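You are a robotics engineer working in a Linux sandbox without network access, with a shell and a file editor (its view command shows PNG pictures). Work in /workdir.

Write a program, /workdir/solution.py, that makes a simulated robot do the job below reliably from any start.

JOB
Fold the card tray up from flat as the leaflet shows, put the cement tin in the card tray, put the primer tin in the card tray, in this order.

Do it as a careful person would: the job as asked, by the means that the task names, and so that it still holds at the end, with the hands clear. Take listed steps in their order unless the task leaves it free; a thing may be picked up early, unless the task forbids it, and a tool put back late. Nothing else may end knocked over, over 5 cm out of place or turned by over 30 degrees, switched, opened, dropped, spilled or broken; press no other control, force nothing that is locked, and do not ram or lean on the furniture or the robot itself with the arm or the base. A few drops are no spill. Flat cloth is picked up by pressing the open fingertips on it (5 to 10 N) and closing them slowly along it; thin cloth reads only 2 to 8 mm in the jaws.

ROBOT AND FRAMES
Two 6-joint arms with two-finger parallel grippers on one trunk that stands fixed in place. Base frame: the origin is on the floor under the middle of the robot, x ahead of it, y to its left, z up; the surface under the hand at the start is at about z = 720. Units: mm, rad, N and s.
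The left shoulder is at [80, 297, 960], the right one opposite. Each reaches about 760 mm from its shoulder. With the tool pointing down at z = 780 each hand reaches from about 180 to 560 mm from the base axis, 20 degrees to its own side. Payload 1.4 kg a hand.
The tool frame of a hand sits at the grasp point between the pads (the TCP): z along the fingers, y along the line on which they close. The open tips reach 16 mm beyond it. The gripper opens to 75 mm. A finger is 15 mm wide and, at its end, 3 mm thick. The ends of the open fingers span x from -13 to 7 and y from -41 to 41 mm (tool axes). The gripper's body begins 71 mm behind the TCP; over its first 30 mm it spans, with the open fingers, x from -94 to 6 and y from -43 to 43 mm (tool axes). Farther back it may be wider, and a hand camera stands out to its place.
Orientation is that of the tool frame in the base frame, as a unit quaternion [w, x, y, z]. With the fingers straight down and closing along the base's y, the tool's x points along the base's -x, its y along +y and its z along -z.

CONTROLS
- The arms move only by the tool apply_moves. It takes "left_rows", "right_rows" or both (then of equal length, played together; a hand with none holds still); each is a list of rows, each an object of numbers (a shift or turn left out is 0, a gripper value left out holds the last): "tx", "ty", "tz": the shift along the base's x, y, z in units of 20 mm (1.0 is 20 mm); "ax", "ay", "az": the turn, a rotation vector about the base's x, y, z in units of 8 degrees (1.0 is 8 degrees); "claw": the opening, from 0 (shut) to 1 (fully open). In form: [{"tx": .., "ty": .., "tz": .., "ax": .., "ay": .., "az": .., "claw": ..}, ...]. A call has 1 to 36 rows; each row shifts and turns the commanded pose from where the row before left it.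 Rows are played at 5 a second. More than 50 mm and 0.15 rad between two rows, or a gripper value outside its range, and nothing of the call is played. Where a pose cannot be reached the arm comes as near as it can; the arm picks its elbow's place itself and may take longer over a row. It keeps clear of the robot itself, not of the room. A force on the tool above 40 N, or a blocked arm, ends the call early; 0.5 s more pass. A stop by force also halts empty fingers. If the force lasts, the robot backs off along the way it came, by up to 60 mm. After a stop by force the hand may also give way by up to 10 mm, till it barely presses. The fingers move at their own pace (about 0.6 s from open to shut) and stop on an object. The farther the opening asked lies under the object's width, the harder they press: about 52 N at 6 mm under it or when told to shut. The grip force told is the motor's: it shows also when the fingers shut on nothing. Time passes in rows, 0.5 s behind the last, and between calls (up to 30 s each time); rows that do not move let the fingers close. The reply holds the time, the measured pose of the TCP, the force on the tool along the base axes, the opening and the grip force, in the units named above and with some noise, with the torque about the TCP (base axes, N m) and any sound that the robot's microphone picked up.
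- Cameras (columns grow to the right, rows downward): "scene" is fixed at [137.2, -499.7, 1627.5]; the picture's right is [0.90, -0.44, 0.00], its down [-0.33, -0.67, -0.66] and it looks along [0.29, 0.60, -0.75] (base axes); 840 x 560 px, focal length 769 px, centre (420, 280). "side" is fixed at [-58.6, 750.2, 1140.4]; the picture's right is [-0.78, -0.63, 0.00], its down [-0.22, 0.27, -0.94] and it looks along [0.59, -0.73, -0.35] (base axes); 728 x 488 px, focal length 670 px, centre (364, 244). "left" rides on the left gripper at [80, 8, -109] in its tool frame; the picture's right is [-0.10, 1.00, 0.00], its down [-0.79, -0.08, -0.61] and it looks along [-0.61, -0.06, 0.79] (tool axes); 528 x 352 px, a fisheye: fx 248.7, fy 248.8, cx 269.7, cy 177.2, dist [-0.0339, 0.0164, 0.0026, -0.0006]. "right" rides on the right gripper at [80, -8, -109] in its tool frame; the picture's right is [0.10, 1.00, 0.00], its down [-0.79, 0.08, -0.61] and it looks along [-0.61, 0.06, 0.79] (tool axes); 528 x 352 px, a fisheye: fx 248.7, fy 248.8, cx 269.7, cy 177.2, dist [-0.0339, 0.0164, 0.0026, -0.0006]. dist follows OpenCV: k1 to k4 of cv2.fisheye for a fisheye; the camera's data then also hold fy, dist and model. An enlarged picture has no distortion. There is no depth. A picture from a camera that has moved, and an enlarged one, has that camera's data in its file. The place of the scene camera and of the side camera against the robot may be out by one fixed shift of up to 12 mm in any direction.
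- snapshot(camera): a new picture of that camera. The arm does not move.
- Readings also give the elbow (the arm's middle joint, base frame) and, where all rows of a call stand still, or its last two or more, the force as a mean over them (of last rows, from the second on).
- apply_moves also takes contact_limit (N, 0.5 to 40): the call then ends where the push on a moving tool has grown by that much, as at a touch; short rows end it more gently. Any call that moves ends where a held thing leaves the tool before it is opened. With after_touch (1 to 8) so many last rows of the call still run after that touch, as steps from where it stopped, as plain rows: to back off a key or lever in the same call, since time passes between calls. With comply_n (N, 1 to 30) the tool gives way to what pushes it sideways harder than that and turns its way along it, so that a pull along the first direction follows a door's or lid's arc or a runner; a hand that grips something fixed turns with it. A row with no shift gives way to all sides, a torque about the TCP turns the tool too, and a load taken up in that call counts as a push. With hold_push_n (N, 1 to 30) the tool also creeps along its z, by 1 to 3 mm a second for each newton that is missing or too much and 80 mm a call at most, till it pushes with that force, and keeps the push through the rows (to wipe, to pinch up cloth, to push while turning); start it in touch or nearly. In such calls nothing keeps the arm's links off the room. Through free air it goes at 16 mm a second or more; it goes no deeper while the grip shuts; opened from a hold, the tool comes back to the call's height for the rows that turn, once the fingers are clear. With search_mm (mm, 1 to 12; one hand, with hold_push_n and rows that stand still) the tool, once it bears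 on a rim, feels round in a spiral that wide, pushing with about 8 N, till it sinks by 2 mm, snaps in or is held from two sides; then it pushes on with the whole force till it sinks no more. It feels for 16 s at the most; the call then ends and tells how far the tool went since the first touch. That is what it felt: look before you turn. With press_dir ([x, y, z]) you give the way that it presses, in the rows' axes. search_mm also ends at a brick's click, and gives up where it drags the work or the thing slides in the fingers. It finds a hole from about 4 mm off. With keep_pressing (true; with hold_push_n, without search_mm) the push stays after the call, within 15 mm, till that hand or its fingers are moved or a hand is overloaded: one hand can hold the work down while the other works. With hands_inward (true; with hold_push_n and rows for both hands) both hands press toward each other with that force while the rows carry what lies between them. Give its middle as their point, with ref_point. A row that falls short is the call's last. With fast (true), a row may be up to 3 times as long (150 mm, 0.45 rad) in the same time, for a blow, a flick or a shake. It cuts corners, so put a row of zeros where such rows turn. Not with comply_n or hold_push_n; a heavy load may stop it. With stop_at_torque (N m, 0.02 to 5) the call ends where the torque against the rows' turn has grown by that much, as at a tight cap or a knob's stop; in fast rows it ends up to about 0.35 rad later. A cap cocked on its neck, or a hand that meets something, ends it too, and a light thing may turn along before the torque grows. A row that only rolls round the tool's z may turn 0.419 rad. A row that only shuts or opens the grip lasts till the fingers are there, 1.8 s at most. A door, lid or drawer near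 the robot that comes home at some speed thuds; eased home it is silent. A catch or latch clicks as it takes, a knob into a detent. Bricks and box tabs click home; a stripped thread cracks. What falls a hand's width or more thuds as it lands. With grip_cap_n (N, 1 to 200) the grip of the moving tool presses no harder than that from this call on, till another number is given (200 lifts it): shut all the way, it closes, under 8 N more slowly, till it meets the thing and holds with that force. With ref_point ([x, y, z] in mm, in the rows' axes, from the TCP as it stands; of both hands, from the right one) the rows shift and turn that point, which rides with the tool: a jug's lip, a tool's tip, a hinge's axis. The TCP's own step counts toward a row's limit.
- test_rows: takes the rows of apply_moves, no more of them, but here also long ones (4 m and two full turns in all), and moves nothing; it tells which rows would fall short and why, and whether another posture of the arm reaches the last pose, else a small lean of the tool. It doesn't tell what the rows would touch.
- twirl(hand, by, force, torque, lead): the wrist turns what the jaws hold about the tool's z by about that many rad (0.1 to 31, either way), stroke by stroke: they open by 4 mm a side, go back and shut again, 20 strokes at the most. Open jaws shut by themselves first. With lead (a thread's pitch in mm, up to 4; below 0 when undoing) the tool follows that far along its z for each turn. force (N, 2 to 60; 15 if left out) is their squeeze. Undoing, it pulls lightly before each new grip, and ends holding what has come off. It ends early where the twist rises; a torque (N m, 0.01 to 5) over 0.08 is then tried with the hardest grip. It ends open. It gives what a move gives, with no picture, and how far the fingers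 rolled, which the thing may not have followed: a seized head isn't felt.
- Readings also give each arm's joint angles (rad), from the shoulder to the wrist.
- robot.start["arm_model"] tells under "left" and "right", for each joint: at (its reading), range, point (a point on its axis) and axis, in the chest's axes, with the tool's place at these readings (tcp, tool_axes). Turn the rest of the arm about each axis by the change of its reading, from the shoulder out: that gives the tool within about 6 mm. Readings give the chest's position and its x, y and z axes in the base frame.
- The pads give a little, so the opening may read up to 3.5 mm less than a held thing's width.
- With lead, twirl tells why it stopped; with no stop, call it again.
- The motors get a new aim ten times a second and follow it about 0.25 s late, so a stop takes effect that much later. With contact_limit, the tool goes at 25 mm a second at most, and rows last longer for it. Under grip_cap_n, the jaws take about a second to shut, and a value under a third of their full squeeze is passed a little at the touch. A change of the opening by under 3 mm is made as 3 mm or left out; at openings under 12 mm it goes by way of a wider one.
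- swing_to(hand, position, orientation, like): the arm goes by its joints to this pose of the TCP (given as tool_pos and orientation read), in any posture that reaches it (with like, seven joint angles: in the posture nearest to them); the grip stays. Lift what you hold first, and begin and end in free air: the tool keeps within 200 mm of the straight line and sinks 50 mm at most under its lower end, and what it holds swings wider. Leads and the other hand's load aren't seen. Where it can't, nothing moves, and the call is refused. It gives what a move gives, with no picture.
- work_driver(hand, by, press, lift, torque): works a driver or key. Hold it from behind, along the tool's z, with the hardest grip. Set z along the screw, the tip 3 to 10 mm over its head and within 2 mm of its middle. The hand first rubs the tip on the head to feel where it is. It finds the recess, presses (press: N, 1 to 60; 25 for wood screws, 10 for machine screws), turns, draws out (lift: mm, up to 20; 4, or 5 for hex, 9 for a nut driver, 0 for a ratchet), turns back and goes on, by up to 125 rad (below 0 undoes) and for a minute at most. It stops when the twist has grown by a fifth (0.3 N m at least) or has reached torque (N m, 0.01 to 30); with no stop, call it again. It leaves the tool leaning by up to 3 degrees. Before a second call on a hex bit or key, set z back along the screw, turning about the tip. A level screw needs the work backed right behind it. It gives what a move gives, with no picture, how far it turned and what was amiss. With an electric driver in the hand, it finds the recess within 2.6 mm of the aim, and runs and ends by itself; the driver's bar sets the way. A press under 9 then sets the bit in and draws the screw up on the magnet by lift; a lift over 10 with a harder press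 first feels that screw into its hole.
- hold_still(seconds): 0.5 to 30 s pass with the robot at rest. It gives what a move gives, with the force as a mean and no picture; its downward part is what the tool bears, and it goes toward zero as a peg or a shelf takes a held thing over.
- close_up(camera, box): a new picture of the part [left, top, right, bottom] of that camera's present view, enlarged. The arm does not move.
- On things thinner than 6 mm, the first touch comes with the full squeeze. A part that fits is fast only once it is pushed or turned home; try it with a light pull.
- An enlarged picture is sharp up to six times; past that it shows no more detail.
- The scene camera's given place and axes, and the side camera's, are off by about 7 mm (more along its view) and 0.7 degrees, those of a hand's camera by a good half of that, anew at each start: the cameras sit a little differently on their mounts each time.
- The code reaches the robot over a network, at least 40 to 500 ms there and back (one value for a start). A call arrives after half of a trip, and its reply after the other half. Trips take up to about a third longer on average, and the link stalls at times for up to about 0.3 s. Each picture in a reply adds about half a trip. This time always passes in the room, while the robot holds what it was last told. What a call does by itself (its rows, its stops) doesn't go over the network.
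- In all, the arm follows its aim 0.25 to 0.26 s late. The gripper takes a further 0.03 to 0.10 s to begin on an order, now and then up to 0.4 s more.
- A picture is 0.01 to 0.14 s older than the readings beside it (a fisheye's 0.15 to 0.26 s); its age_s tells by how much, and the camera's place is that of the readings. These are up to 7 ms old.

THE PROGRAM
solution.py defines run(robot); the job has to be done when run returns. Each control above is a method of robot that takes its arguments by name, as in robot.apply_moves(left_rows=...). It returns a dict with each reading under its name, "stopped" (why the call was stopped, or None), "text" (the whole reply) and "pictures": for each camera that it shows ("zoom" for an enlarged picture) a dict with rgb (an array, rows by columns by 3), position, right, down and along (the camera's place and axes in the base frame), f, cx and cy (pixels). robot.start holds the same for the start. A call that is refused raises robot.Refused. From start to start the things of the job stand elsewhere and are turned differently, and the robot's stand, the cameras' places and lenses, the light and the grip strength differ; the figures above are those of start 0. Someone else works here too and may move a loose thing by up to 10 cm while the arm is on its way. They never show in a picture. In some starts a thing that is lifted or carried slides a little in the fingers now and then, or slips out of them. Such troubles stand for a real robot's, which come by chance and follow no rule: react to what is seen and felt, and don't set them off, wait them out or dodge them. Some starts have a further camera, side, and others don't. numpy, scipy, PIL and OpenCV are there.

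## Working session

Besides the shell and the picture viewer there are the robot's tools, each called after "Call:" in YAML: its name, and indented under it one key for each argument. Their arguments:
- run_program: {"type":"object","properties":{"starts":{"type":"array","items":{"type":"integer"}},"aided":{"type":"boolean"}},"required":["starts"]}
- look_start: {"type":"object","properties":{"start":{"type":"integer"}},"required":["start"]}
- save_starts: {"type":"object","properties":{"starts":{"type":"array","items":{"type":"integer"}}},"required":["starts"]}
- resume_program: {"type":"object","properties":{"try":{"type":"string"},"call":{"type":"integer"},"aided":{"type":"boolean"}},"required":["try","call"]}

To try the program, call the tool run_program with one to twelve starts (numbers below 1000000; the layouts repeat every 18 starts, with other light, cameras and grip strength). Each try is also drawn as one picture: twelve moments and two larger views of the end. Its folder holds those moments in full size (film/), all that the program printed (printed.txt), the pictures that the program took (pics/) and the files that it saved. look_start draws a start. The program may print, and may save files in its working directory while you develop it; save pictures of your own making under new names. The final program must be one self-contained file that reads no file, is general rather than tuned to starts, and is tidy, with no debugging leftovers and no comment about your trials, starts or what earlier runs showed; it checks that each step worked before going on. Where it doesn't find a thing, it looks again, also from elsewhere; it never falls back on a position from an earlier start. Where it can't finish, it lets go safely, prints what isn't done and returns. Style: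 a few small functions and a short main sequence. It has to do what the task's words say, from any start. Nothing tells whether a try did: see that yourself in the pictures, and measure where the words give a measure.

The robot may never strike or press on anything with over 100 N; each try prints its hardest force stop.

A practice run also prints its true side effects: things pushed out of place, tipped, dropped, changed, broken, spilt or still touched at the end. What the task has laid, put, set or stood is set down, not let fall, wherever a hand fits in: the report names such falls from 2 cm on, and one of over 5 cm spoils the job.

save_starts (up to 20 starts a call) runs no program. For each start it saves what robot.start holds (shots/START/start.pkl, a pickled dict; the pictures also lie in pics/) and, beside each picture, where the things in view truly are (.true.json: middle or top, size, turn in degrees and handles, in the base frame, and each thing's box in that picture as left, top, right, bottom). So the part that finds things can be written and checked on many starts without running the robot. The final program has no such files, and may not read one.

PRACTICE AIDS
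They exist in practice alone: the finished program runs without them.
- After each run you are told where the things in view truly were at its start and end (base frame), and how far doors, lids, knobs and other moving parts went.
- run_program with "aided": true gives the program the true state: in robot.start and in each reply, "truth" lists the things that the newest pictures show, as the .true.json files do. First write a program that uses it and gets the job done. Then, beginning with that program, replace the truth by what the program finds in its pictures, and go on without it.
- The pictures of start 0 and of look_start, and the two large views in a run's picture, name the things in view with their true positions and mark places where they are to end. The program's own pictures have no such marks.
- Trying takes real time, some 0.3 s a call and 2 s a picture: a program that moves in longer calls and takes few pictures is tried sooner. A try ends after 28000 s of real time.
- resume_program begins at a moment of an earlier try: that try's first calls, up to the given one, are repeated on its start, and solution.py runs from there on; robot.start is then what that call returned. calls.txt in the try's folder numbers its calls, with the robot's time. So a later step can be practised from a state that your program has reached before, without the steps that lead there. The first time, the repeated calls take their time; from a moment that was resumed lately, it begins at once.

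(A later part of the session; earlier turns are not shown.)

```bash
cd /workdir; cat dev/lib.py dev/kin.py dev/vis.py
```

```text
import pickle
import numpy as np
import cv2
from scipy.spatial.transform import Rotation as Rot, Slerp
np.set_printoptions(precision=1, suppress=True, linewidth=200)
DOWN = np.diag([-1.0, 1.0, -1.0])
def rot(axis, deg):
    a = np.asarray(axis, float)
    return Rot.from_rotvec(a / np.linalg.norm(a) * np.radians(deg)).as_matrix()
X, Y, Z = np.eye(3)
def qmat(q):
    return Rot.from_quat([q[1], q[2], q[3], q[0]]).as_matrix()
def rv(R):
    return np.degrees(Rot.from_matrix(R).as_rotvec())
def aim(z, x):
    z = np.asarray(z, float) / np.linalg.norm(z); x = np.asarray(x, float); x = x - z * (x @ z); x /= np.linalg.norm(x)
    return np.stack([x, np.cross(z, x), z], 1)
class Chain:
    """Forward and inverse kinematics of one arm."""
    def __init__(self, start, hand):
        m = start['arm_model'][hand]
        use = [0, 1, 3, 4, 5, 6]
        chest = np.array(start['chest position'])
        self.use = use
        self.at = np.array(m['at'])[use]
        self.limits = np.array(m['range'])[use]
        self.points = np.array(m['point'])[use] + chest
        self.axes = np.array(m['axis'])[use]
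        self.axes /= np.linalg.norm(self.axes, axis=1)[:, None]
        self.tcp = np.array(m['tcp']) + chest
        self.tool = Rot.from_matrix(np.array(m['tool_axes']).T).as_matrix()
    def forward(self, q):
        turns = Rot.from_rotvec(self.axes * (q - self.at)[:, None]).as_matrix()
        R, t, axes, points = np.eye(3), np.zeros(3), [], []
        for turn, axis, point in zip(turns, self.axes, self.points):
            axes.append(R @ axis); points.append(R @ point + t)
            R, t = R @ turn, R @ (point - turn @ point) + t
        return R @ self.tcp + t, R @ self.tool, np.array(axes), np.array(points)
    def inverse(self, p, R, q=None, offset=0.0, margin=0.03):
        if q is None:
            q = self.at.copy()
        for _ in range(60):
            p0, R0, axes, points = self.forward(q)
            e = np.r_[(p - p0) / 200, Rot.from_matrix(R @ R0.T).as_rotvec()]
            if np.abs(e).max() < 2e-4:
                return q
            J = np.r_[np.cross(axes, p0 - points).T / 200, axes.T]
            dq = np.linalg.solve(J.T @ J + 2e-4 * np.eye(6), J.T @ e)
            q = np.clip(q + dq * min(1, 0.4 / np.abs(dq).max()), self.limits[:, 0] + offset + margin, self.limits[:, 1] + offset - margin)
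        return None
TABLE, CARD = 720.0, 2.5
def pose(R=np.eye(3), p=(0, 0, 0)):
    T = np.eye(4); T[:3, :3] = R; T[:3, 3] = p
    return T
def apply(T, P):
    return np.asarray(P, float) @ T[:3, :3].T + T[:3, 3]
def nudge(x):
    return pose(Rot.from_rotvec(np.radians(x[3:6])).as_matrix(), x[:3])
def about(point, axis, deg):
    R = rot(axis, deg)
    return pose(R, point - R @ point)
def make_panels():
    """name: (parent, point on the hinge, hinge axis, outline, which sides of the outline are cut)"""
    out = {'floor': (None, None, None, [(108.3, -51.5), (108.3, 51.5), (-108.3, 51.5), (-108.3, -51.5)], [])}
    for s in (1, -1):
        out['wall', s] = ('floor', (0, 51.5 * s), s * X, [(104.8, 51.5 * s), (104.8, 99.8 * s), (-104.8, 99.8 * s), (-104.8, 51.5 * s)], [1])
    for e in (1, -1):
        for s in (1, -1):
            ear = np.array([(104.8, 54.8), (147.5, 54.8), (151.5, 58.6), (151.5, 81.3), (127, 96.2), (104.8, 97.6)]) * (e, s)
            out['ear', e, s] = (('wall', s), (104.8 * e, 0), -e * Y, ear, [0, 1, 2, 3, 4])
        for name, parent, u0, u1, v0, v1, cut in (('outer', 'floor', 108.3, 156.3, 53, 53, [0, 2]),
                                                   ('top', ('outer', e), 156.3, 163, 48.8, 48.4, [0, 2])):
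            out[name, e] = (parent, (u0 * e, 0), -e * Y, [(u0 * e, -v0), (u1 * e, -v1), (u1 * e, v1), (u0 * e, v0)], cut)
        inner = np.array([(163, -48.4), (208, -45.8), (208, -10), (211, -8), (211, 8), (208, 10), (208, 45.8), (163, 48.4)]) * (e, 1)
        out['inner', e] = (('top', e), (163 * e, 0), -e * Y, inner, [0, 1, 5, 6])
    return out
PANELS = make_panels()
HINGES = [n for n in PANELS if n != 'floor']
def panel_poses(place, angle, lift=(0, 0, 0)):
    """Pose of each panel; a panel's own frame is that of the flat blank, z = 0 in the middle of the card."""
    T = {'floor': pose(rot(Z, place[2]), (place[0], place[1], TABLE + CARD / 2)) @ nudge(np.r_[0, 0, lift, 0])}
    for n in HINGES:
        parent, point, axis = PANELS[n][:3]
        T[n] = T[parent] @ about(np.array([*point, 0.0]), axis, angle.get(n, 0.0))
    return T
def make_rim(spacing=4.0):
    rim = {}
    for n, (_, _, _, poly, cut) in PANELS.items():
        poly = np.array(poly, float); pts = []
        for i in cut:
            a, b = poly[i], poly[(i + 1) % len(poly)]
            length = np.linalg.norm(b - a); t = (b - a) / length
            out = np.array([t[1], -t[0]]); out *= np.sign(out @ (a - poly.mean(0)))
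            k = max(1, int(length / spacing))
            pts += [[*(a + (b - a) * f), 0, *t, 0, *out, 0] for f in (np.arange(k) + 0.5) / k]
        if pts: rim[n] = np.array(pts).reshape(-1, 3, 3)
    return rim
RIM = make_rim()
class View:
    """A picture with its lens, and the camera's pose in the base frame."""
    def __init__(self, pic):
        self.pic = pic
        self.T = pose(Rot.from_matrix(np.stack([pic['right'], pic['down'], pic['along']], 1)).as_matrix(), pic['position'])
        self.rgb = cv2.GaussianBlur(pic['rgb'].astype(np.float32), (0, 0), 0.7)
        r, g, b = self.rgb.transpose(2, 0, 1)
        self.light = self.rgb.max(2)
        self.chroma = np.minimum(r, g * 1.15) - b
        self.yellow = self.chroma / (self.light + 12)
    def pixels(self, P, T=None):
        T = self.T if T is None else T
        x, y, z = np.moveaxis((np.asarray(P, float) - T[:3, 3]) @ T[:3, :3], -1, 0)
        pic = self.pic
        if pic.get('model') == 'fisheye':
            r = np.hypot(x, y) + 1e-9
            t = np.arctan2(r, z)
            s = t * np.polyval([*pic['dist'][::-1], 1], t * t) / r
            return np.stack([pic['cx'] + pic['f'] * x * s, pic['cy'] + pic['fy'] * y * s], -1)
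        z = np.maximum(z, 1e-3)
        return np.stack([pic['cx'] + pic['f'] * x / z, pic['cy'] + pic['f'] * y / z], -1) - 0.5
    def sample(self, image, uv, outside=0.0):
        uv = np.clip(uv, -9, 9999).astype(np.float32)
        return cv2.remap(image, uv[..., 0], uv[..., 1], cv2.INTER_LINEAR, borderValue=outside)
def edge_search(view, image, uv, normal, reach):
    """Along each normal, where the image falls most steeply: (offset in pixels, size of the fall)."""
    steps = np.arange(-reach - 1.5, reach + 1.6, 0.5)
    line = view.sample(image, uv[:, None] + normal[:, None] * steps[:, None], np.nan)
    fall = np.nan_to_num(line[:, :-4] - line[:, 4:]); steps = steps[2:-2]
    best = (fall * np.exp(-0.5 * (steps / (reach + 1)) ** 2))[:, 1:-1].argmax(1) + 1
    a, b, c = (fall[np.arange(len(uv)), best + k] for k in (-1, 0, 1))
    return steps[best] + 0.5 * np.clip(0.5 * (a - c) / np.minimum(a - 2 * b + c, -1e-6), -1, 1), b
def unit(v):
    v = np.asarray(v, float)
    return v / (np.linalg.norm(v, axis=-1, keepdims=True) + 1e-12)
def image_normals(view, T, P, tangent, outward):
    uv = view.pixels(P, T)
    t = unit(view.pixels(P + tangent, T) - uv)
    n = np.stack([t[:, 1], -t[:, 0]], 1)
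    return uv, n * np.sign(((view.pixels(P + outward, T) - uv) * n).sum(1))[:, None]
def hits(eye, P, poses, skip):
    """For each sight line through P: the nearest other panel's distance, as a share of the distance to P."""
    nearest = np.full(len(P), np.inf)
    for n, T in poses.items():
        if n == skip: continue
        inv = np.linalg.inv(T); o, d = apply(inv, eye), (P - eye) @ inv[:3, :3].T
        s = -o[2] / np.where(np.abs(d[:, 2]) < 1e-9, 1e-9, d[:, 2])
        q = o[:2] + d[:, :2] * s[:, None]
        poly = HULLS[n]
        inside = (q @ poly[:, :2].T + poly[:, 2] < 0.5).all(1) & (s > 0)
        nearest = np.where(inside, np.minimum(nearest, s), nearest)
    return nearest
from scipy.spatial import ConvexHull
HULLS = {n: ConvexHull(np.array(p[3], float)).equations for n, p in PANELS.items()}
def rim_matches(view, T, poses, reach):
    """Pairs of a visible point of the card's cut rim and the edge that the picture shows for it."""
    eye, found = T[:3, 3], []
    for n, rim in RIM.items():
        R = poses[n][:3, :3]
        local = rim[:, 0] + Z * np.sign((eye - poses[n][:3, 3]) @ R[:, 2]) * CARD / 2
        P, tangent, outward = apply(poses[n], local), rim[:, 1] @ R.T, rim[:, 2] @ R.T
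        sight = unit(eye - P); far = np.linalg.norm(eye - P, axis=1); px = far / view.pic['f']
        cut = CARD * (sight * outward).sum(1) / px
        ok = (np.abs(sight @ R[:, 2]) > 0.15) & (hits(eye, P, poses, n) > 1 - 1.5 / far) & ((eye - P) @ T[:3, 2] < -0.3 * far)
        ok &= (cut > 1.5) | np.isinf(hits(eye, P + outward * np.maximum(2.5 * px, 3)[:, None], poses, n))
        if not ok.any(): continue
        uv, normal = image_normals(view, T, P[ok], tangent[ok], outward[ok])
        offset, fall = edge_search(view, view.chroma, uv, normal, reach)
        edge = uv + normal * offset[:, None]
        inner = view.sample(view.yellow, (edge - 2.5 * normal)[None])[0]
        chroma = view.sample(view.chroma, (edge - 2.5 * normal)[None])[0]
        beyond = view.sample(view.light, (edge + normal * (np.maximum(cut[ok], 0) + 3.5)[:, None])[None])[0]
        good = (inner > 0.4) & (fall > 0.2 * chroma) & (beyond > 0.45 * view.sample(view.light, (edge - 2.5 * normal)[None])[0])
        found.append((n, local[ok][good], edge[good], normal[good], int(ok.sum())))
    return found
def solve(residual, x, sigma, x0, scale, rounds=3):
    """Robust Gauss-Newton with a Gaussian prior (x0, sigma); parameters with sigma 0 stay."""
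    free = np.flatnonzero(sigma > 0); x = x.copy()
    for _ in range(rounds):
        r = residual(x)
        J = np.stack([(residual(x + 0.01 * np.eye(len(x))[i]) - r) / 0.01 for i in free], 1)
        w = 1 / (1 + (r / scale) ** 2) / max(scale, 1) ** 2
        H = J.T @ (J * w[:, None]) + np.diag(sigma[free] ** -2.0)
        x[free] -= np.linalg.solve(H, J.T @ (w * r) + (x - x0)[free] / sigma[free] ** 2)
    return x
def fit_card(views, place, angle, place_sigma, angle_sigma, view_sigma, reaches=(12, 8, 5, 3, 2)):
    """Fit the card's place, its hinge angles and the cameras' poses to the edges in the views."""
    x0 = np.r_[place, [angle.get(n, 0.0) for n in HINGES], np.zeros(6 * len(views))]
    sigma = np.r_[place_sigma, [angle_sigma.get(n, 0.0) for n in HINGES], np.ravel(view_sigma)].astype(float)
    k = 3 + len(HINGES)
    def unpack(x):
        return panel_poses(x[:3], dict(zip(HINGES, x[3:k]))), [v.T @ nudge(d) for v, d in zip(views, x[k:].reshape(-1, 6))]
    x = x0.copy()
    for reach in reaches:
        poses, cams = unpack(x)
        matches = [rim_matches(v, T, poses, reach) for v, T in zip(views, cams)]
        def residual(x):
            poses, cams = unpack(x); out = [np.zeros(1)]
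            for v, T, m in zip(views, cams, matches):
                if m:
                    P = np.concatenate([apply(poses[n], local) for n, local, *_ in m])
                    out.append(((v.pixels(P, T) - np.concatenate([a[2] for a in m])) * np.concatenate([a[3] for a in m])).sum(1))
            return np.concatenate(out)
        x = solve(residual, x, sigma, x0, reach / 3, 2)
    r = residual(x)[1:]
    return dict(place=x[:3], angle=dict(zip(HINGES, x[3:k])), cams=unpack(x)[1], good=int((np.abs(r) < 1.2).sum()), rms=float(np.median(np.abs(r))) if len(r) else 9,
                seen=sum(a[4] for m in matches for a in m), matches=matches)
def table_grid(x0, x1, y0, y1, step, z=TABLE + CARD):
    gx, gy = np.meshgrid(np.arange(x0, x1, step), np.arange(y0, y1, step))
    return np.stack([gx, gy, np.full(gx.shape, z)], -1)
def find_blank(views, step=5.0):
    """Rough place (x, y, turn) of the flat blank, and how well it fits."""
    grid = table_grid(0, 950, -500, 850, step)
    score = np.zeros(grid.shape[:2], np.float32)
    for v in views:
        uv = v.pixels(grid)
        yellow, light = v.sample(v.yellow, uv), v.sample(v.light, uv)
        front = (grid - v.T[:3, 3]) @ v.T[:3, 2] > 0.35 * np.linalg.norm(grid - v.T[:3, 3], axis=-1)
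        score += np.where(yellow > 0.45, 1, -1) * (light > 75) * front
    best, half = (-np.inf,), int(235 / step)
    for turn in range(0, 180, 3):
        shape = np.zeros((2 * half + 1,) * 2, np.uint8)
        for p in PANELS.values():
            cv2.fillPoly(shape, [np.round(np.array(p[3]) @ rot(Z, turn)[:2, :2].T / step + half).astype(np.int32)], 1)
        kernel = 2.0 * shape.astype(np.float32) - cv2.dilate(shape, np.ones((7, 7)))
        _, top, _, (i, j) = cv2.minMaxLoc(cv2.filter2D(score, -1, kernel, borderType=cv2.BORDER_CONSTANT))
        best = max(best, (top / np.abs(kernel).sum(), grid[j, i, 0], grid[j, i, 1], turn))
    return np.array(best[1:]), best[0]
def draw(view, T, fit, k=0, scale=2):
    im = cv2.resize(view.pic['rgb'][..., ::-1], None, fx=scale, fy=scale, interpolation=cv2.INTER_CUBIC)
    poses = fit['poses'] if 'poses' in fit else panel_poses(fit['place'], fit['angle'])
    for n, p in PANELS.items():
        q = np.c_[np.array(p[3], float), np.full(len(p[3]), CARD / 2)]
        q = np.concatenate([np.linspace(a, b, 8) for a, b in zip(q, np.roll(q, -1, 0))])
        cv2.polylines(im, [np.round(np.clip(((view.pixels(apply(poses[n], q), T) + 0.5) * scale - 0.5), -1e4, 1e4) * 8).astype('i4')], True, (255, 0, 0), 1, cv2.LINE_AA, 3)
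    if 'matches' in fit:
        for m in fit['matches'][k]:
            for e in m[2]: cv2.circle(im, tuple(np.round((e + 0.5) * scale - 0.5).astype(int).tolist()), 1, (0, 0, 255), -1)
    return im
def finger_outline(opening):
    """Points, tangents and outward directions of the fingers' silhouette, in tool axes."""
    w = opening / 2 + 0.57
    parts = [((6.1, w + 2.9, 13), (6.1, w + 5.0, 0), 6, Y), ((6.1, w + 5.0, 0), (6.1, w + 8.3, -15), 6, Y),
             ((6.1, w + 8.3, -15), (6.1, w + 19.1, -40), 8, Y), ((-9.5, w, 13), (-33, w, -20), 14, -Y),
             ((6.1, w + 0.9, 15.3), (6.1, w + 1.9, 15.3), 4, Z)]
    rows = [np.array([np.add(a, np.subtract(b, a) * f), unit(np.subtract(b, a)), out]) * (1, side, 1)
            for side in (1, -1) for a, b, n, out in parts for f in (np.arange(n) + 0.5) / n]
    return np.array(rows).transpose(1, 0, 2)
def fit_mount(view, tool, opening):
    """The hand camera's true pose in tool axes, from where it sees the open fingers."""
    mount, x = np.linalg.inv(tool) @ view.T, np.zeros(6)
    P, tangent, outward = finger_outline(opening)
    for reach in (14, 10, 6, 3, 2):
        uv, normal = image_normals(view, mount @ nudge(x), P, tangent, outward)
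        offset, fall = edge_search(view, -view.light, uv, normal, reach)
        edge = uv + normal * offset[:, None]
        def residual(x):
            return ((view.pixels(P, mount @ nudge(x)) - edge) * normal).sum(1)[fall > 15]
        x = solve(residual, x, np.array([3, 3, 4.5, 0.2, 0.2, 0.2]), np.zeros(6), reach / 3)
    return mount @ nudge(x), np.mean(np.abs(residual(x)) < 0.8) * np.mean(fall > 15)
def find_edge(view, T, near):
    """The counter's front edge before the point near: a frame on it, with x into the counter, and the edge's contrast."""
    best = (-np.inf, None)
    for turn in np.arange(-8, 8.1, 0.25):
        frame = pose(rot(Z, turn), (near[0], near[1], TABLE))
        grid = table_grid(-300, -60, -180, 181, 1.0, 0)[::10]
        light = np.log(view.sample(view.light, view.pixels(apply(frame, grid), T), np.nan) + 10)
        step = np.nan_to_num(light[:, 6:] - light[:, :-6]) + np.nan_to_num(light[:, 4:-2] - light[:, 2:-4])
        score = np.percentile(step, 35, axis=0)
        if score.max() > best[0]:
            best = (score.max(), frame @ pose(p=(grid[0, score.argmax() + 3, 0], 0, 0)))
    return best[1], best[0]
```

```bash
cd /workdir; cat dev/world.py dev/dbg.py
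```

```text
PLACE, LIFT, ANGLES = slice(0, 3), slice(3, 6), slice(6, 18)
ERROR = {'left': slice(18, 27), 'right': slice(27, 36), 'scene': slice(36, 42), 'side': slice(42, 48)}
STIFFNESS = np.array([80, 80, 80, 10, 10, 10.0])
ARM_SIGMA = np.array([1.0, 1.5, 1.5, 4, 3, 3, 12, 12, 8])
class Hand:
    """One arm. Poses given to it and returned by it are true poses of the fingertips' middle."""
    def __init__(self, world, name):
        self.world, self.name = world, name
        self.chain = Chain(world.robot.start, name)
        self.mount = None
        self.seen_at = self.joints()
        self.aim = self.read()
    def get(self, key):
        return self.world.reply[f'{self.name}_{key}']
    def joints(self):
        return np.array(self.get('joint angles'))[self.chain.use]
    def read(self):
        return pose(qmat(self.get('orientation')), self.get('tool_pos'))
    def correction(self, q, error):
        p0, R0 = self.chain.forward(q)[:2]
        p, R = self.chain.forward(q + np.radians(error[:6]))[:2]
        return pose(R, p + error[6:]) @ np.linalg.inv(pose(R0, p0))
    def tip(self):
        return self.correction(self.joints(), self.world.x[ERROR[self.name]]) @ self.read() @ TIP
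    def command_for(self, tip, q=None, load=(0, 0, 0), at=(0, 0, 0)):
        """The command under which the fingertips come to tip while their point at exerts the force load."""
        error = self.world.x[ERROR[self.name]]; offset = np.radians(error[:6])
        T = tip @ np.linalg.inv(TIP)
        q = self.chain.inverse(T[:3, 3] - error[6:], T[:3, :3], (self.joints() if q is None else q) + offset, offset)
        if q is None:
            return None, None
        axes, points = self.chain.forward(q)[2:]
        give = np.cross(axes, apply(tip, at) - error[6:] - points) @ load / 1000 / STIFFNESS
        p, R = self.chain.forward(q - offset + give)[:2]
        return pose(R, p), q - offset
    def steps(self, T, step, deg):
        shift, turn = T[:3, 3] - self.aim[:3, 3], rv(T[:3, :3] @ self.aim[:3, :3].T)
        n = int(max(1, np.ceil(np.linalg.norm(shift) / step), np.ceil(np.linalg.norm(turn) / deg)))
        self.aim = T
        return [dict(zip(('tx', 'ty', 'tz', 'ax', 'ay', 'az'), (np.r_[shift / 20, turn / 8] / n).tolist())) for _ in range(n)]
    def rows(self, tips, claw=None, step=25, deg=7, load=(0, 0, 0), at=(0, 0, 0)):
        rows, q = [], None
        for tip in tips:
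            T, q = self.command_for(tip, q, load, at)
            if T is None:
                raise Trouble(f'the {self.name} hand cannot reach {tip[:3, 3].round()}')
            rows += self.steps(T, step, deg)
        if claw is not None:
            rows[0]['claw'] = claw / 75
        return rows
    def play(self, rows, **options):
        for i in range(0, len(rows), 36):
            reply = self.world.call('apply_moves', **{self.name + '_rows': rows[i:i + 36]}, **options)
            if reply['stopped'] or 'out of reach' in reply['text']:
                self.aim = self.read()
                return False
        return True
    def move(self, *tips, claw=None, step=25, deg=7, rest=0, load=(0, 0, 0), at=(0, 0, 0), **options):
        return self.play(self.rows(tips, claw, step, deg, load, at) + [{}] * rest, **options)
    def travel(self, tip, claw=None, rest=0):
        """Go to tip with all joints turning evenly."""
        goal = self.command_for(tip)[1]
        if goal is None:
            raise Trouble(f'the {self.name} hand cannot reach {tip[:3, 3].round()}')
        rows, q = [], self.joints()
        for step in np.linspace(q, goal, 2 + int(np.abs(goal - q).max() / 0.1))[1:]:
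            p, R = self.chain.forward(step)[:2]
            rows += self.steps(pose(R, p), 40, 8.4)
        if claw is not None:
            rows[0]['claw'] = claw / 75
        return self.play(rows + [{}] * rest)
    def settle(self, tip, tries=2, within=1.0):
        """Go to tip in free air, making up for the sag and friction of the joints."""
        self.move(tip, step=15, rest=1)
        for _ in range(tries):
            want, self.aim = self.aim, self.read()
            if np.linalg.norm(apply(want, TIP[:3, 3]) - apply(self.aim, TIP[:3, 3])) < within:
                self.aim = want
                break
            self.play(self.steps(want, 10, 5) + [{}])
    def grip(self, opening, cap=200, rest=2):
        return self.play([{'claw': opening / 75}] + [{}] * rest, grip_cap_n=cap)
TIP = pose(p=(0, 0, 16))
class Trouble(Exception):
    pass
class World:
    """What is known of the card and of the errors of the arms and cameras: a mean x and a covariance."""
    def __init__(self, robot):
        self.robot, self.reply = robot, robot.start
        self.lenses = {c: {k: v for k, v in p.items() if k != 'rgb'} for c, p in robot.start['pictures'].items()}
        self.x = np.zeros(48)
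        self.cov = np.diag(np.r_[30, 30, 10, np.full(15, 0.01), ARM_SIGMA, ARM_SIGMA, [8, 8, 8, 0.5, 0.5, 0.5] * 2] ** 2)
        self.hands = {h: Hand(self, h) for h in ('left', 'right')}
        self.fixed = [c for c in ('scene', 'side') if c in robot.start['pictures']]
        for h, hand in self.hands.items():
            hand.mount, quality = fit_mount(View(robot.start['pictures'][h]), hand.read(), hand.get('opening'))
    def call(self, control, **arguments):
        reply = getattr(self.robot, control)(**arguments)
        if 'left_tool_pos' in reply:
            self.reply = reply
        self.n = getattr(self, 'n', 0) + 1
        if control not in ('snapshot', 'close_up'):
            with open('log.txt', 'a') as f:
                for h in ('left', 'right'):
                    if h + '_rows' in arguments:
                        rows = arguments[h + '_rows']
                        d = np.sum([[r.get(k, 0) for k in ('tx', 'ty', 'tz', 'ax', 'ay', 'az')] for r in rows], 0) * [20, 20, 20, 8, 8, 8]
                        t = self.hands[h].tip()
                        print(self.n, h[0], len(rows), d, [round(r['claw'] * 75) for r in rows if 'claw' in r], {k[:6]: v for k, v in arguments.items() if 'rows' not in k and k != 'press_dir'}, '->', t[:3, 3], (t[:3, 2] * 57.3).round(), 'F', np.round(reply[h + '_wrist_force']), 'o', reply[h + '_opening'], reply[h + '_gripper_force'], (reply['stopped'] or '')[:60], file=f)
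        if reply['stopped']: print('  STOP', reply['stopped'][:150])
        for l in reply['text'].split('\n'):
            if not l.startswith(('stops so', 'time', 'left_', 'right_', 'chest', 'left joints', 'right joints', 'truth', 'stopped')) and control != 'snapshot' and control != 'close_up': print('  NOTE', l[:200])
        if 'truth' in reply and reply['truth']: self.truth = {t['name']: t for t in reply['truth']}
        return reply
    def frame(self):
        return pose(rot(Z, self.x[2]), (self.x[0], self.x[1], TABLE))
    def poses(self, x=None):
        x = self.x if x is None else x
        return panel_poses(x[PLACE], dict(zip(HINGES, x[ANGLES])), x[LIFT])
    def camera(self, name, view, x):
        if name in self.hands:
            hand = self.hands[name]
            return hand.correction(hand.joints(), x[ERROR[name]]) @ hand.read() @ hand.mount
        return view.T @ nudge(x[ERROR[name]])
    def forget(self, index, sigma, value=None):
        index = np.arange(48)[index]
        if value is not None: self.x[index] = value
        self.cov[index, :] = self.cov[:, index] = 0
        self.cov[index, index] = np.square(sigma)
    def expect(self, hinge, angle, sigma):
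        self.forget([6 + HINGES.index(hinge)], sigma, angle)
    def angle(self, hinge):
        return self.x[6 + HINGES.index(hinge)]
    def flip(self):
        """Name the card's parts as seen from its other side."""
        order = np.arange(48)
        order[ANGLES] = [6 + HINGES.index((n[0], *(-k for k in n[1:]))) for n in HINGES]
        self.x, self.cov = self.x[order], self.cov[np.ix_(order, order)]
        self.x[2] = (self.x[2] + 270) % 360 - 90
    def loosen(self, shift, turn):
        self.cov[PLACE, PLACE] += np.diag(np.square([shift, shift, turn]))
    def update(self, views, reaches=(12, 8, 5, 3, 2)):
        """Fit everything to the card's edges in these views; returns the share of the edges that fit."""
        for name, hand in self.hands.items():
            if name in views:
                moved = min(1.0, 0.1 + np.linalg.norm(hand.joints() - hand.seen_at))
                self.cov[ERROR[name], ERROR[name]] += np.diag(np.r_[[0.2] * 6, [1.0] * 3] ** 2) * moved
                hand.seen_at = hand.joints()
        x, information = self.x.copy(), np.linalg.inv(self.cov)
        for reach in reaches:
            blocks = {}
            for name, view in views.items():
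                found = rim_matches(view, self.camera(name, view, x), self.poses(x), reach)
                if found: blocks[name] = found
            for _ in range(2):
                H, g, errors = information.copy(), information @ (x - self.x), []
                steps = [self.poses(x + 0.01 * np.eye(48)[i]) for i in range(18)]
                now = self.poses(x)
                for name, found in blocks.items():
                    view, T = views[name], self.camera(name, views[name], x)
                    edge, normal = (np.concatenate([m[k] for m in found]) for k in (2, 3))
                    def miss(poses, T):
                        return ((view.pixels(np.concatenate([apply(poses[m[0]], m[1]) for m in found]), T) - edge) * normal).sum(1)
                    r = miss(now, T); J = np.zeros((len(r), 48))
                    for i in range(18):
                        J[:, i] = (miss(steps[i], T) - r) / 0.01
                    for i in range(48)[ERROR[name]]:
                        J[:, i] = (miss(now, self.camera(name, view, x + 0.01 * np.eye(48)[i])) - r) / 0.01
                    w = 1 / (1 + (r / (reach / 3)) ** 2) / max(reach / 3, 1.2) ** 2
                    H += J.T @ (J * w[:, None]); g += J.T @ (w * r); errors.append(r)
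                x = x - np.linalg.solve(H, g)
        self.x, self.cov = x, np.linalg.inv(H)
        self.blocks = blocks
        self.quality = {n: (int((np.abs(r) < 1.2).sum()), sum(m[4] for m in blocks[n])) for n, r in zip(blocks, errors)}
        return self.quality
    def look(self, *cameras, tag=None, **options):
        views = {c: View(self.call('snapshot', camera=c)['pictures'][c]) for c in cameras}
        q = self.update(views, **options)
        if tag:
            for c, v in views.items():
                cv2.imwrite(f'{tag}_{c}.jpg', draw(v, self.camera(c, v, self.x), dict(poses=self.poses(), matches=[self.blocks.get(c, [])]), scale=2 if c in self.hands else 1))
        return q
    def begin(self):
        views = {c: View(p) for c, p in self.robot.start['pictures'].items()}
        place, score = find_blank([views[c] for c in self.fixed])
        self.x[PLACE] = place
        self.update({c: views[c] for c in self.fixed})
        return self.update({'left': views['left']}, (30, 20, 12, 8, 5, 3, 2))
def zoom(w, cam, P, half, name):
    v = View(dict(w.lenses[cam], rgb=np.zeros((int(w.lenses[cam]['cy'] * 2), int(w.lenses[cam]['cx'] * 2), 3), 'u1'))); T = w.camera(cam, v, w.x)
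    c = v.pixels(P, T); s = half * v.pic['f'] / np.linalg.norm(np.asarray(P) - T[:3, 3]); H, W = v.light.shape
    r = w.call('close_up', camera=cam, box=[float(max(0, c[0] - 1.5 * s)), float(max(0, c[1] - s)), float(min(W, c[0] + 1.5 * s)), float(min(H, c[1] + s))])
    cv2.imwrite(name + '.jpg', r['pictures']['zoom']['rgb'][..., ::-1])
def report(w, tag, *hands):
    T = getattr(w, 'truth', {})
    s = ' '.join(''.join(a[0] for a in n.split()[2:]) + '=%d' % t['now'] for n, t in sorted(T.items()) if 'now' in t and abs(t['now']) > 3)
    t = T.get('card tray', {})
    line = f"{tag} {np.array(t.get('centre', [0])).astype(int)} {t.get('yaw')} t{t.get('tilt')} {s}"
    for h in hands:
        tip = np.linalg.inv(w.frame()) @ h.tip()
        line += f" | {h.name[0]} {tip[:3, 3]} z{(tip[:3, 2] * 57.3).round()} F{np.array(h.get('wrist_force')).round()} o{h.get('opening')}"
    print(line)
def checkpoint(w, name):
    d = {k: v for k, v in w.__dict__.items() if k not in ('robot', 'reply', 'hands', 'blocks')}
    hands = {h: {k: (v.__dict__ if k == 'chain' else v) for k, v in a.__dict__.items() if k != 'world'} for h, a in w.hands.items()}
    pickle.dump((d, hands), open(f'ck_{name}.pkl', 'wb')); print('checkpoint', name, w.n)
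def restore(robot):
    import base64
    d, hands = pickle.loads(base64.b64decode(CK))
    w = World.__new__(World); w.__dict__.update(d); w.robot = robot; w.hands = {}; w.n = 0
    for h, a in hands.items():
        hand = w.hands[h] = Hand.__new__(Hand); hand.__dict__.update(a); hand.world = w
        hand.chain = Chain.__new__(Chain); hand.chain.__dict__.update(a['chain'])
    w.reply = robot.start; w.n = d['n']
    return w
def est(w, tag=''):
    print(tag, 'est', w.x[:3], ' '.join(f"{n[0][0]}{''.join('+' if k > 0 else '-' for k in n[1:])}={w.angle(n):.0f}" for n in HINGES if abs(w.angle(n)) > 1), getattr(w, 'quality', ''))
def see(w, tag, *hands):
    w.call('snapshot', camera='scene'); report(w, tag, *hands)
```

```bash
cd /workdir; cat dev/act.py; cat dev/e14.py dev/e23.py dev/e24.py; cat dev/mk.sh
```

```text
def between(A, B, f):
    """The pose a share f of the way from A to B."""
    R = Rot.from_rotvec(np.radians(rv(B[:3, :3] @ A[:3, :3].T)) * f).as_matrix() @ A[:3, :3]
    return pose(R, A[:3, 3] + f * (B[:3, 3] - A[:3, 3]))
def up(T, h):
    return pose(p=(0, 0, h)) @ T
def flat(x, y, turn):
    return pose(rot(Z, turn), (x, y, TABLE))
def reachable(hand, tips):
    q = None
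    for T in tips:
        q = hand.command_for(T, q)[1]
        if q is None: return False
    return True
def drag(w, hand, goal, spots):
    """Slide the card to the frame goal with the open fingertips pressed on it."""
    start = w.frame(); goal = between(start, goal, 1.35)
    for spot in spots:
        if reachable(hand, [between(start, goal, f) @ spot for f in np.linspace(0, 1, 5)] + [up(start @ spot, 60), up(goal @ spot, 60)]): break
    else: raise Trouble('no spot')
    hand.move(up(start @ spot, 60), claw=75, rest=2); w.look(hand.name)
    start = w.frame()
    spot = up(spot, CARD)
    hand.settle(up(start @ spot, 5), tries=1)
    push = np.array([0, 0, -10.0])
    hand.move(start @ spot, load=push / 5, step=4)
    hand.move(start @ spot, load=push, step=8)
    way = unit((goal @ spot)[:3, 3] - (start @ spot)[:3, 3])
    hand.move(*[between(start, goal, f) @ spot for f in np.linspace(0, 1, 7)[1:]], step=10, deg=4, rest=2, load=push + 5 * way)
    now = hand.tip() @ np.linalg.inv(spot)
    hand.move(now @ spot, load=push, step=10)
    hand.move(up(now @ spot, 5), up(now @ spot, 70), rest=2)
    now = between(start, now, 1 / 1.35)
    w.x[PLACE] = *now[:2, 3], w.x[2] + rv(now[:3, :3] @ start[:3, :3].T)[2]
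    print('dragged', w.x[:3], 'goal', goal[:2, 3])
    w.loosen(10, 4); w.look(hand.name, tag='drag', reaches=(30, 20, 12, 8, 5, 3, 2))
FRONT, BACK = ('wall', 1), ('wall', -1)
def wall_at(frame, angle):
    return up(frame, CARD / 2) @ about(np.array([0, 51.5, 0]), X, angle)
def on_wall(u, height, lean):
    """Fingertips across the front wall, in that panel's frame."""
    return pose(aim(-Y, -X) @ rot(Y, lean), (u, 51.5 + height, 0))
def pinch_overhang(w, hand, u=70, slope=38):
    """Take the front wall, which lies over the counter's edge, by its faces. Returns the grip."""
    def jaws(below=0.0, back=0.0):
        R = (wall_at(w.frame(), slope) @ on_wall(u, 0, 10))[:3, :3]
        return pose(R, apply(w.frame(), (u, 50.5, 10.5))) @ pose(p=(0, below, -back))
    hand.travel(wall_at(w.frame(), 90) @ on_wall(u, 100, 10), claw=75)
    hand.move(wall_at(w.frame(), 60) @ on_wall(u, 90, 10), jaws(12, 60), rest=2)
    w.look(hand.name, tag='pinch0')
    hand.move(jaws(12, 5), step=15)
    hand.settle(jaws(4))
    hand.move(jaws(), step=5)
    hand.grip(0, 60)
    w.x[:2] = apply(w.frame(), (0, -13, 0))[:2]
    w.expect(FRONT, slope - 2, 4); w.loosen(6, 2); w.forget(LIFT, (3, 2, 0.5), (1, 1, 0))
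    w.look(hand.name, tag='pinch1', reaches=WIDE)
    held = apply(np.linalg.inv(w.poses()[FRONT]), hand.tip()[:3, 3])
    w.forget(LIFT, 0.01, 0)
    print('held', held - (0, 51.5, 0), hand.get('opening'), hand.get('gripper_force'))
    return on_wall(held[0], held[1] - 51.5, 10)
def take(w, hand, target, opening=40):
    """Bring the open fingers down over a standing panel, and shut them on it. target() is the fingertips' pose."""
    hand.travel(target() @ pose(p=(0, 0, -65)), claw=opening, rest=2)
    w.look(hand.name)
    hand.move(target() @ pose(p=(0, 0, -10)), step=15)
    hand.settle(target(), tries=1)
    hand.grip(0, 60)
def take_wall(w, hand, u, lean):
    grip = on_wall(u, 17, lean)
    take(w, hand, lambda: wall_at(w.frame(), w.angle(FRONT)) @ grip)
    return grip
def shift_tray(w, hand, x, y, turn):
    rest = w.angle(FRONT)
    grip = take_wall(w, hand, 0, 0)
    carry(w, hand, grip, [(x, y, turn, rest + 3)])
    let_go(hand); w.loosen(6, 3); w.expect(FRONT, rest, 3)
def carry(w, hand, grip, stations, press=0.0):
    """Lead the held front wall through stations (x, y, turn, angle of the wall)."""
    now, tips = np.r_[w.x[PLACE], w.angle(FRONT)], []
    for station in np.array(stations, float):
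        n = int(max(1, np.abs(station - now)[2:].max() / 7))
        tips += [wall_at(flat(*s[:3]), s[3]) @ grip for s in np.linspace(now, station, n + 1)[1:]]
        now = station
    ok = hand.move(*tips, step=15, deg=7.9, rest=1, load=(0, 0, -press))
    frame = hand.tip() @ np.linalg.inv(wall_at(np.eye(4), now[3]) @ grip)
    w.x[PLACE] = *frame[:2, 3], now[2]
    w.expect(FRONT, now[3], 3)
    return ok
def let_go(hand, opening=36):
    tip = hand.tip()
    hand.play(hand.rows([tip], claw=opening / 2) + [{}] * 2 + hand.rows([tip @ pose(p=(0, 0, -20))], claw=opening, step=10)
              + hand.rows([up(tip @ pose(p=(0, 0, -50)), 25)]))
WIDE = (30, 20, 12, 8, 5, 3, 2)
def view_pose(w, e, u=130):
    return w.frame() @ pose(aim(-Z, -e * X), (e * u, 0, 100))
def inspect(w, hand, e, tag=None, u=130):
    hand.travel(view_pose(w, e, u), claw=75, rest=2)
    return w.look(hand.name, tag=tag, reaches=WIDE)
def fold_ear(w, hand, e, s, most=158):
    ear, wall = ('ear', e, s), ('wall', s)
    grip = pose(aim(-s * Y, -s * e * X) @ rot(Y, 0 if s > 0 else -20), (e * (104.8 + (31 if s > 0 else 36)), s * (51.5 + 17), 0))
    def at(lean, angle):
        return panel_poses(w.x[PLACE], {wall: lean, ear: angle})[ear] @ grip
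    rest, angle = w.angle(wall), w.angle(ear)
    lean = rest if s > 0 else 86
    take(w, hand, lambda: at(lean, angle)); report(w, 'ear grip', hand)
    rows = []
    for a in np.linspace(angle, most, 16)[1:]:
        rows += hand.rows([at(np.interp(a - angle, (0, 40), (lean, 88)), a)], deg=7.9, load=(0, 0, -np.interp(a, (0, 90), (3, 10))))
    hand.play(rows + [{}]); see(w, 'ear max', hand)
    hand.move(*[at(np.interp(a, (88, 110), (lean, 88)), a) for a in np.linspace(most, 88, 8)[1:]], deg=7.9, rest=1, load=(0, 0, -2))
    let_go(hand, 30)
    w.expect(ear, 84, 12); w.expect(wall, rest, 4); w.loosen(6, 4)
def survey(w):
    L = w.hands['left']
    L.move(pose(DOWN, (290, 260, 900)), rest=2)
    v = View(w.call('snapshot', camera='left')['pictures']['left']); w.update({'left': v})
    E, sc = find_edge(v, w.camera('left', v, w.x), w.x[:2]); print('edge', E[:3, 3], sc, w.x[:3])
    w.edge = E[0, 3]
def to_edge(w, hand, spots):
    goal = flat(w.edge + 42, 480, 90)
    for _ in range(5):
        if abs(w.x[0] - goal[0, 3]) < 10 and abs(w.x[2] - 90) < 4 and abs(w.x[1] - 480) < 20: return
        drag(w, hand, goal, [pose(aim(-Z, Y), (0, v, 0)) for v in spots])
def at_flap(w, u, h, tilt, opening):
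    """The jaws along the tray, with the tip of the leading finger at (u, h)."""
    t = np.radians(tilt)
    return w.frame() @ pose(aim((-np.sin(t), 0, -np.cos(t)), Y), (u + opening / 2 * np.cos(t), 10, h - opening / 2 * np.sin(t)))
def hold(w, R, grip, tilt=0, press=0, angle=90):
    frame = w.frame() @ about(np.array([-108.3, 0, 0]), -Y, tilt)
    return R.move(wall_at(frame, angle) @ grip, step=8, deg=4, rest=1, load=(0, 0, -press))
RIDGE = np.array([-24, 0, -23.0])
def on_ears(w, h, u=110):
    t = np.radians(50)
    return w.frame() @ pose(aim((-np.sin(t), 0, -np.cos(t)), Z), (u, 0, h)) @ pose(p=-RIDGE)
def at_end(w, u=-105, v=-10, h=10, tilt=0):
    t = np.radians(42)
    return w.frame() @ about(np.array([-108.3, 0, 0]), -Y, tilt) @ pose(aim((0, -np.sin(t), -np.cos(t)), -Z), (u, v, h))
SWEEP = ((168, 45, 50, 10, -1, 1), (150, 64, 50, 25, -1.5, 0.7), (122, 76, 50, 38, -2, 0), (90, 72, 50, 38, -3.5, -1), (77, 58, 33, 38, -3.5, -2.5), (70, 36, 15, 42, -4, -4), (76, 16, 0, 36, -3, -4))
def sweep(w, L, stations, bias):
    for u, h, tilt, o, fu, fh in stations:
        goal = at_flap(w, u, h, tilt, o)
        L.move(pose(p=bias) @ goal, claw=o, step=8, deg=5, rest=1, load=w.frame()[:3, :3] @ (fu, 0, fh))
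        miss = goal[:3, 3] - L.tip()[:3, 3]; bias += 0.7 * miss
        see(w, f'{u},{h} miss {miss @ w.frame()[:3, :3]}')
def tip_tray(w, R, grip, tilt, press):
    R.move(w.frame() @ about(np.array([-108.3, 0, 0]), -Y, tilt) @ grip, step=8, deg=4, rest=1, load=(0, 0, -press))
def straighten(w, L, R, s):
    wall = ('wall', s)
    grip = pose(aim(-s * Y, -X), (50 if s < 0 else 66, s * (51.5 + 17), 0))
    def at(angle): return panel_poses(w.x[PLACE], {wall: angle})[wall] @ grip
    take(w, L, lambda: at(w.angle(wall)))
    R.grip(0, 25)
    L.move(at(w.angle(wall)), load=(0, 0, -6), step=8)
    L.move(at(90), at(100), load=(0, 0, -10), deg=3, step=8, rest=3); see(w, 'straight', L, R)
    R.grip(0, 60); L.move(at(92), rest=1); let_go(L)
    w.expect(wall, 91, 3); w.loosen(2, 1)
def run(robot):
    w = World(robot); w.begin(); L = w.hands['left']
    survey(w); e = w.edge; x2 = max(390, e + 70)
    to_edge(w, L, (0, 30, 60))
    g = pinch_overhang(w, L); report(w, 'pinched', L)
    carry(w, L, g, [(e + 70, 480, 90, 45)], 1)
    carry(w, L, g, [(*w.x[:3], 112)], 5)
    carry(w, L, g, [(*w.x[:3], 85), (e + 20, 440, 45, 85), (e + 10, 380, 0, 85), (e + 63, 400, -45, 90)], 2)
    carry(w, L, g, [(*w.x[:3], 154)], 10); see(w, 'f152', L)
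    carry(w, L, g, [(*w.x[:3], 84)], 1)
    carry(w, L, g, [(e + 42, 480, -90, 84)], 0)
    let_go(L); w.loosen(6, 3); w.expect(FRONT, 78, 8); w.flip()
    inspect(w, L, -1, 'A', 60); report(w, 'released', L); est(w)
    to_edge(w, L, (15, 30, 60)); checkpoint(w, 'A')
    g = pinch_overhang(w, L); report(w, 'pinched', L)
    carry(w, L, g, [(e + 70, 480, 90, 45)], 1)
    carry(w, L, g, [(*w.x[:3], 110)], 5)
    carry(w, L, g, [(*w.x[:3], 85), (e + 70, 300, 90, 85)], 2)
    carry(w, L, g, [(*w.x[:3], 128)], 8); see(w, 'f128', L)
    carry(w, L, g, [(*w.x[:3], 85), (x2, 380, 82, 72)], 1)
    let_go(L); w.loosen(6, 3); w.expect(FRONT, 68, 8)
    inspect(w, L, -1, 'B'); report(w, 'released', L); est(w); checkpoint(w, 'B')
    for end in (-1, 1):
        for s in (-1, 1):
            fold_ear(w, L, end, s); inspect(w, L, end, f'ear{end}{s}'); report(w, 'ear', L); est(w)
        if end < 0:
            shift_tray(w, L, x2, 240, 98); inspect(w, L, 1); report(w, 'shifted', L)
    checkpoint(w, 'ears')
def run(robot):
    w = restore(robot); L, R = w.hands['left'], w.hands['right']
    g = take_wall(w, L, 60, 0); carry(w, L, g, [(410, 270, 110, 80)], 1); w.loosen(4, 3)
    R.travel(at_end(w, h=90), claw=45, rest=2); w.look('right', tag='R0', reaches=WIDE); est(w)
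    R.move(at_end(w, h=60), rest=2); w.look('right', tag='R1'); est(w)
    R.move(at_end(w, -107, -12, h=22), step=12); R.settle(at_end(w, -106, -12), tries=1); R.grip(0, 60)
    let_go(L); see(w, 'clamped', R)
    grip = np.linalg.inv(w.frame()) @ R.tip()
    L.travel(at_flap(w, 250, 70, 50, 0), claw=0)
    tip_tray(w, R, grip, 11, 2)
    L.move(at_flap(w, 222, 12, 50, 0), step=12); L.settle(at_flap(w, 183, 10, 50, 0), tries=1); L.move(at_flap(w, 178, 24, 50, 0), step=8)
    tip_tray(w, R, grip, 0, 3); tip_tray(w, R, grip, -3, 8); see(w, 'under', L, R); checkpoint(w, 'under')
    sweep(w, L, SWEEP[:5], np.zeros(3))
    L.move(at_flap(w, 100, 74, 50, 38), at_flap(w, 135, 76, 50, 38), at_flap(w, 175, 80, 50, 25), at_flap(w, 185, 130, 40, 25), step=12, rest=1); see(w, 'eased', L, R)
    tip_tray(w, R, grip, 0, 2)
    w.expect(('outer', 1), 48, 8); w.expect(('top', 1), 28, 10); w.expect(('inner', 1), 3, 8); w.loosen(3, 2); checkpoint(w, 'raised')
    straighten(w, L, R, -1); straighten(w, L, R, 1); see(w, 'both', R); checkpoint(w, 'both')
def run(robot):
    w = restore(robot); L, R = w.hands['left'], w.hands['right']
    w.expect(FRONT, 66, 3); L.aim = L.read()
    L.move(up(L.tip(), 20), claw=40)
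    straighten(w, L, R, 1); see(w, 'both', R)
    grip = np.linalg.inv(w.frame()) @ R.tip()
    L.move(up(L.tip(), 40)); L.travel(at_flap(w, 185, 130, 50, 25), claw=25); L.move(at_flap(w, 180, 72, 50, 25), rest=2)
    w.look('left', tag='L'); est(w); see(w, 'ready', L, R); checkpoint(w, 'ready')
    tip_tray(w, R, grip, -3, 8)
    bias = np.zeros(3)
    sweep(w, L, SWEEP[1:], bias); report(w, 'down', L, R); checkpoint(w, 'down')
#!/bin/bash
# mk.sh experiment.py [checkpoint.pkl]
cd /workdir; cat dev/lib.py dev/kin.py dev/vis.py dev/world.py dev/dbg.py dev/act.py $1 > solution.py
if [ -n "$2" ]; then echo "CK = '$(base64 -w0 $2)'" >> solution.py; fi
python3 -m py_compile solution.py; date
```

```bash
cd /workdir; cat dev/e25.py; ls runs | tail -5; ls runs/038_start17 runs/038_start17/film; cat runs/038_start17/printed.txt; tail -20 runs/038_start17/log.txt
```

```text
def run(robot):
    w = restore(robot); L, R = w.hands['left'], w.hands['right']
    L.move(at_flap(w, 78, 30, 20, 36), at_flap(w, 88, 42, 38, 36), step=6, deg=4, rest=2, load=w.frame()[:3, :3] @ (2, 0, 0)); see(w, 'tilt', L)
    for cap in (20, 40, 60):
        L.move(at_flap(w, 94, 42, 38, 19), claw=0, step=5, rest=5, grip_cap_n=cap, load=(0, 0, -cap / 3)); see(w, f'cap{cap}', L)
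        if cap == 20: zoom(w, 'right', apply(w.frame(), (100, 0, 30)), 60, 'z0'); zoom(w, 'side', apply(w.frame(), (100, 0, 30)), 70, 'z1')
    L.play([{}] * 20); see(w, 'wait', L)
    for k in range(3):
        for t in (28, 44, 28, 44):
            L.move(at_flap(w, 94, 42, t, 19), deg=6, load=(0, 0, -20))
        see(w, 'rock', L)
    for t, o in ((20, 14), (10, 12), (0, 9)):
        L.move(at_flap(w, 101 - 12 * np.sin(np.radians(t)), 36, t, o), deg=4, rest=2, load=(0, 0, -15)); see(w, f't{t}', L)
034_start17
035_start17
036_start17
037_start17
038_start17
runs/038_start17:
L_left.jpg
calls.txt
ck_down.pkl
ck_ready.pkl
film
film.png
log.txt
pics
printed.txt
solution.py

runs/038_start17/film:
00_318s.png
01_318s.png
02_333s.png
03_338s.png
04_346s.png
05_351s.png
06_352s.png
07_354s.png
08_356s.png
09_357s.png
10_359s.png
11_359s.png
straight [411 262 723] 109.0 t2 bw=92 fw=92 lbe=90 lfe=90 rbe=87 rfe=87 row=45 rwt=26 | l [67.2 47.6 19.8] z[  1.   9. -57.] F[-6. -2. 13.] o3.1 | r [-104.7  -10.5    5. ] z[ -0. -38. -43.] F[-1. -2.  2.] o2.6
  NOTE left hand out of reach, approached as far as the arm can: row 8 (row 8: the arm would meet the other arm; short by 18.0 mm and 0.0 rad)
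both [411 262 722] 109.0 t0 bw=92 fw=91 lbe=90 lfe=90 rbe=87 rfe=87 row=45 rwt=26 | r [-105.   -11.6    5.1] z[ -0. -38. -43.] F[-0. -1.  2.] o2.1
  NOTE left hand out of reach, approached as far as the arm can: row 1 (row 1: the arm would meet the other arm; short by 20.0 mm and 0.0 rad)
 est [414.1 268.  108.8] w+=92 w-=93 e++=82 e+-=78 o+=52 t+=22 i+=2 e-+=80 e--=83 {'left': (56, 143)}
ready [411 262 722] 109.0 t0 bw=91 fw=91 lbe=90 lfe=90 rbe=87 rfe=87 row=45 rwt=26 | l [188.   15.9  65.2] z[-44.  -1. -37.] F[0. 1. 1.] o25.0 | r [-106.2  -13.6    4.7] z[  1. -38. -43.] F[-0.  1.  1.] o2.1
checkpoint ready 194
150,64 miss [ 5.  -1.3 -6.8] [412 263 722] 109.0 t0 bw=91 fw=91 lbe=91 lfe=91 rbe=87 rfe=87 row=53 rwt=26
122,76 miss [ 1.  -0.4  1. ] [412 263 722] 109.0 t0 bw=91 fw=91 lbe=91 lfe=91 rbe=88 rfe=88 row=71 rwt=28
90,72 miss [ 0.6 -1.   3. ] [412 263 722] 109.0 t0 bw=91 fw=91 lbe=91 lfe=91 rbe=90 rfe=90 riw=3 row=90 rwt=39
77,58 miss [-0.   0.6 -0.7] [412 263 722] 109.0 t0 bw=91 fw=91 lbe=91 lfe=91 rbe=90 rfe=90 riw=9 row=90 rwt=64
70,36 miss [ 2.1  1.1 -2.4] [412 263 722] 109.0 t0 bw=91 fw=91 lbe=91 lfe=91 rbe=89 rfe=89 riw=41 row=90 rwt=68
76,16 miss [3.4 1.9 0.3] [413 263 722] 109.0 t0 bw=91 fw=91 lbe=91 lfe=91 rbe=89 rfe=89 riw=71 row=89 rwt=69
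down [413 263 722] 109.0 t0 bw=91 fw=91 lbe=91 lfe=91 rbe=89 rfe=89 riw=71 row=89 rwt=69 | l [90.6  8.1 15.7] z[ -2.   0. -57.] F[-0.  1.  3.] o35.9 | r [-103.1  -12.2    2.3] z[ -2. -37. -43.] F[-1. -3.  8.] o2.3
checkpoint down 207
178 l 4 [ 20.2   7.1 -51.3  -0.1   0.1   0.5] [] {} -> [331.5 306.5 748.4] [ 22.   8. -52.] F [-2. -2.  2.] o 40.0 0.0 
179 l 2 [ 3.8  1.4 -9.4 -0.   0.   0. ] [] {} -> [336.2 308.1 739.4] [ 22.   8. -52.] F [-1. -0. -0.] o 40.0 0.0 
180 l 2 [ 0.1  0.2 -2.5 -0.6  0.2  0.4] [] {} -> [336.3 308.  737. ] [ 22.   8. -52.] F [ 0.  0. -0.] o 40.0 0.0 
181 l 3 [0 0 0 0 0 0] [0] {'grip_c': 60} -> [336.8 308.1 737.4] [ 22.   8. -52.] F [-0.  0.  1.] o 2.1 58.9 
182 r 3 [0 0 0 0 0 0] [0] {'grip_c': 25} -> [459.3 171.9 724.2] [ 35.  13. -43.] F [-1. -1.  2.] o 2.3 26.1 
183 l 4 [-26.3  -0.4 -12.9   0.3   5.8  -0.4] [] {} -> [336.1 308.3 737. ] [ 22.   8. -52.] F [ 2. -3.  7.] o 2.1 58.9 
184 l 14 [36.4 13.4  5.7 -9.7 27.   2. ] [] {} -> [345.9 313.1 739.8] [ -8.  -2. -57.] F [-6. -2. 13.] o 3.1 59.2 
186 r 3 [0 0 0 0 0 0] [0] {'grip_c': 60} -> [460.3 171.8 725.1] [ 36.  13. -43.] F [2. 3. 2.] o 2.1 59.1 
187 l 3 [ 2.4 -8.4 13.4  0.2 -8.7 -0.1] [] {} -> [346.  310.1 738.2] [ -2.  -1. -57.] F [ 2. -0. -1.] o 2.1 58.9 
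188 l 9 [ 4.   0.3 75.7 -0.5 -0.1 -0.5] [18, 36] {} -> [347.1 310.9 772.4] [ -2.  -1. -57.] F [-1. -1.  0.] o 35.9 0.0 
190 l 2 [-0.2 -0.  40.4 -0.   0.  -0. ] [] {} -> [347.1 310.9 772.4] [ -2.  -1. -57.] F [-1. -0. -1.] o 35.9 0.0 
191 l 24 [-14.  140.9  67.3 -47.9 -55.3 -70.2] [25] {} -> [338.3 443.5 843.4] [ 15. -41. -37.] F [-1. -2.  0.] o 25.0 0.1 
192 l 5 [  1.9  -4.5 -58.4   0.    0.    0. ] [] {} -> [339.4 441.8 787.1] [ 15. -41. -37.] F [0. 1. 1.] o 25.0 0.0 
195 r 8 [-25.5 -23.5 -41.9  -8.6   4.5  -0.5] [] {} -> [458.3 174.2 722.8] [ 36.  11. -43.] F [-1. -2.  9.] o 2.3 59.0 
196 l 6 [ 16.7 -29.6  -1.4  -1.7   0.1  -0.8] [25] {} -> [354.2 409.3 781.3] [ 14. -43. -36.] F [-2. -1. -2.] o 25.0 0.0 
198 l 4 [  7.4 -19.1   0.2   0.2  -0.   -0.2] [38] {} -> [361.4 390.8 780.5] [ 14. -43. -36.] F [-0.  2. -1.] o 38.0 0.1 
200 l 6 [ 10.4 -31.9  -4.9  -0.2   0.   -0.3] [38] {} -> [371.  360.7 774.4] [ 14. -42. -36.] F [-2. -0.  1.] o 38.0 0.1 
202 l 5 [  3.3 -12.4  -9.1  16.4   5.4  -1. ] [38] {} -> [375.3 353.  768.4] [ 10. -31. -47.] F [-1.  2.  1.] o 38.0 0.2 
204 l 5 [  3.3 -10.5 -18.7  16.3   5.3  -0.6] [42] {} -> [377.3 348.7 753. ] [  5. -16. -55.] F [-1.  3.  4.] o 42.1 0.5 
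206 l 5 [  0.6   2.3 -17.9  14.4   4.4  -0.2] [36] {} -> [377.3 351.2 735.7] [  1.  -2. -57.] F [-0.  1.  3.] o 35.9 1.2 
```

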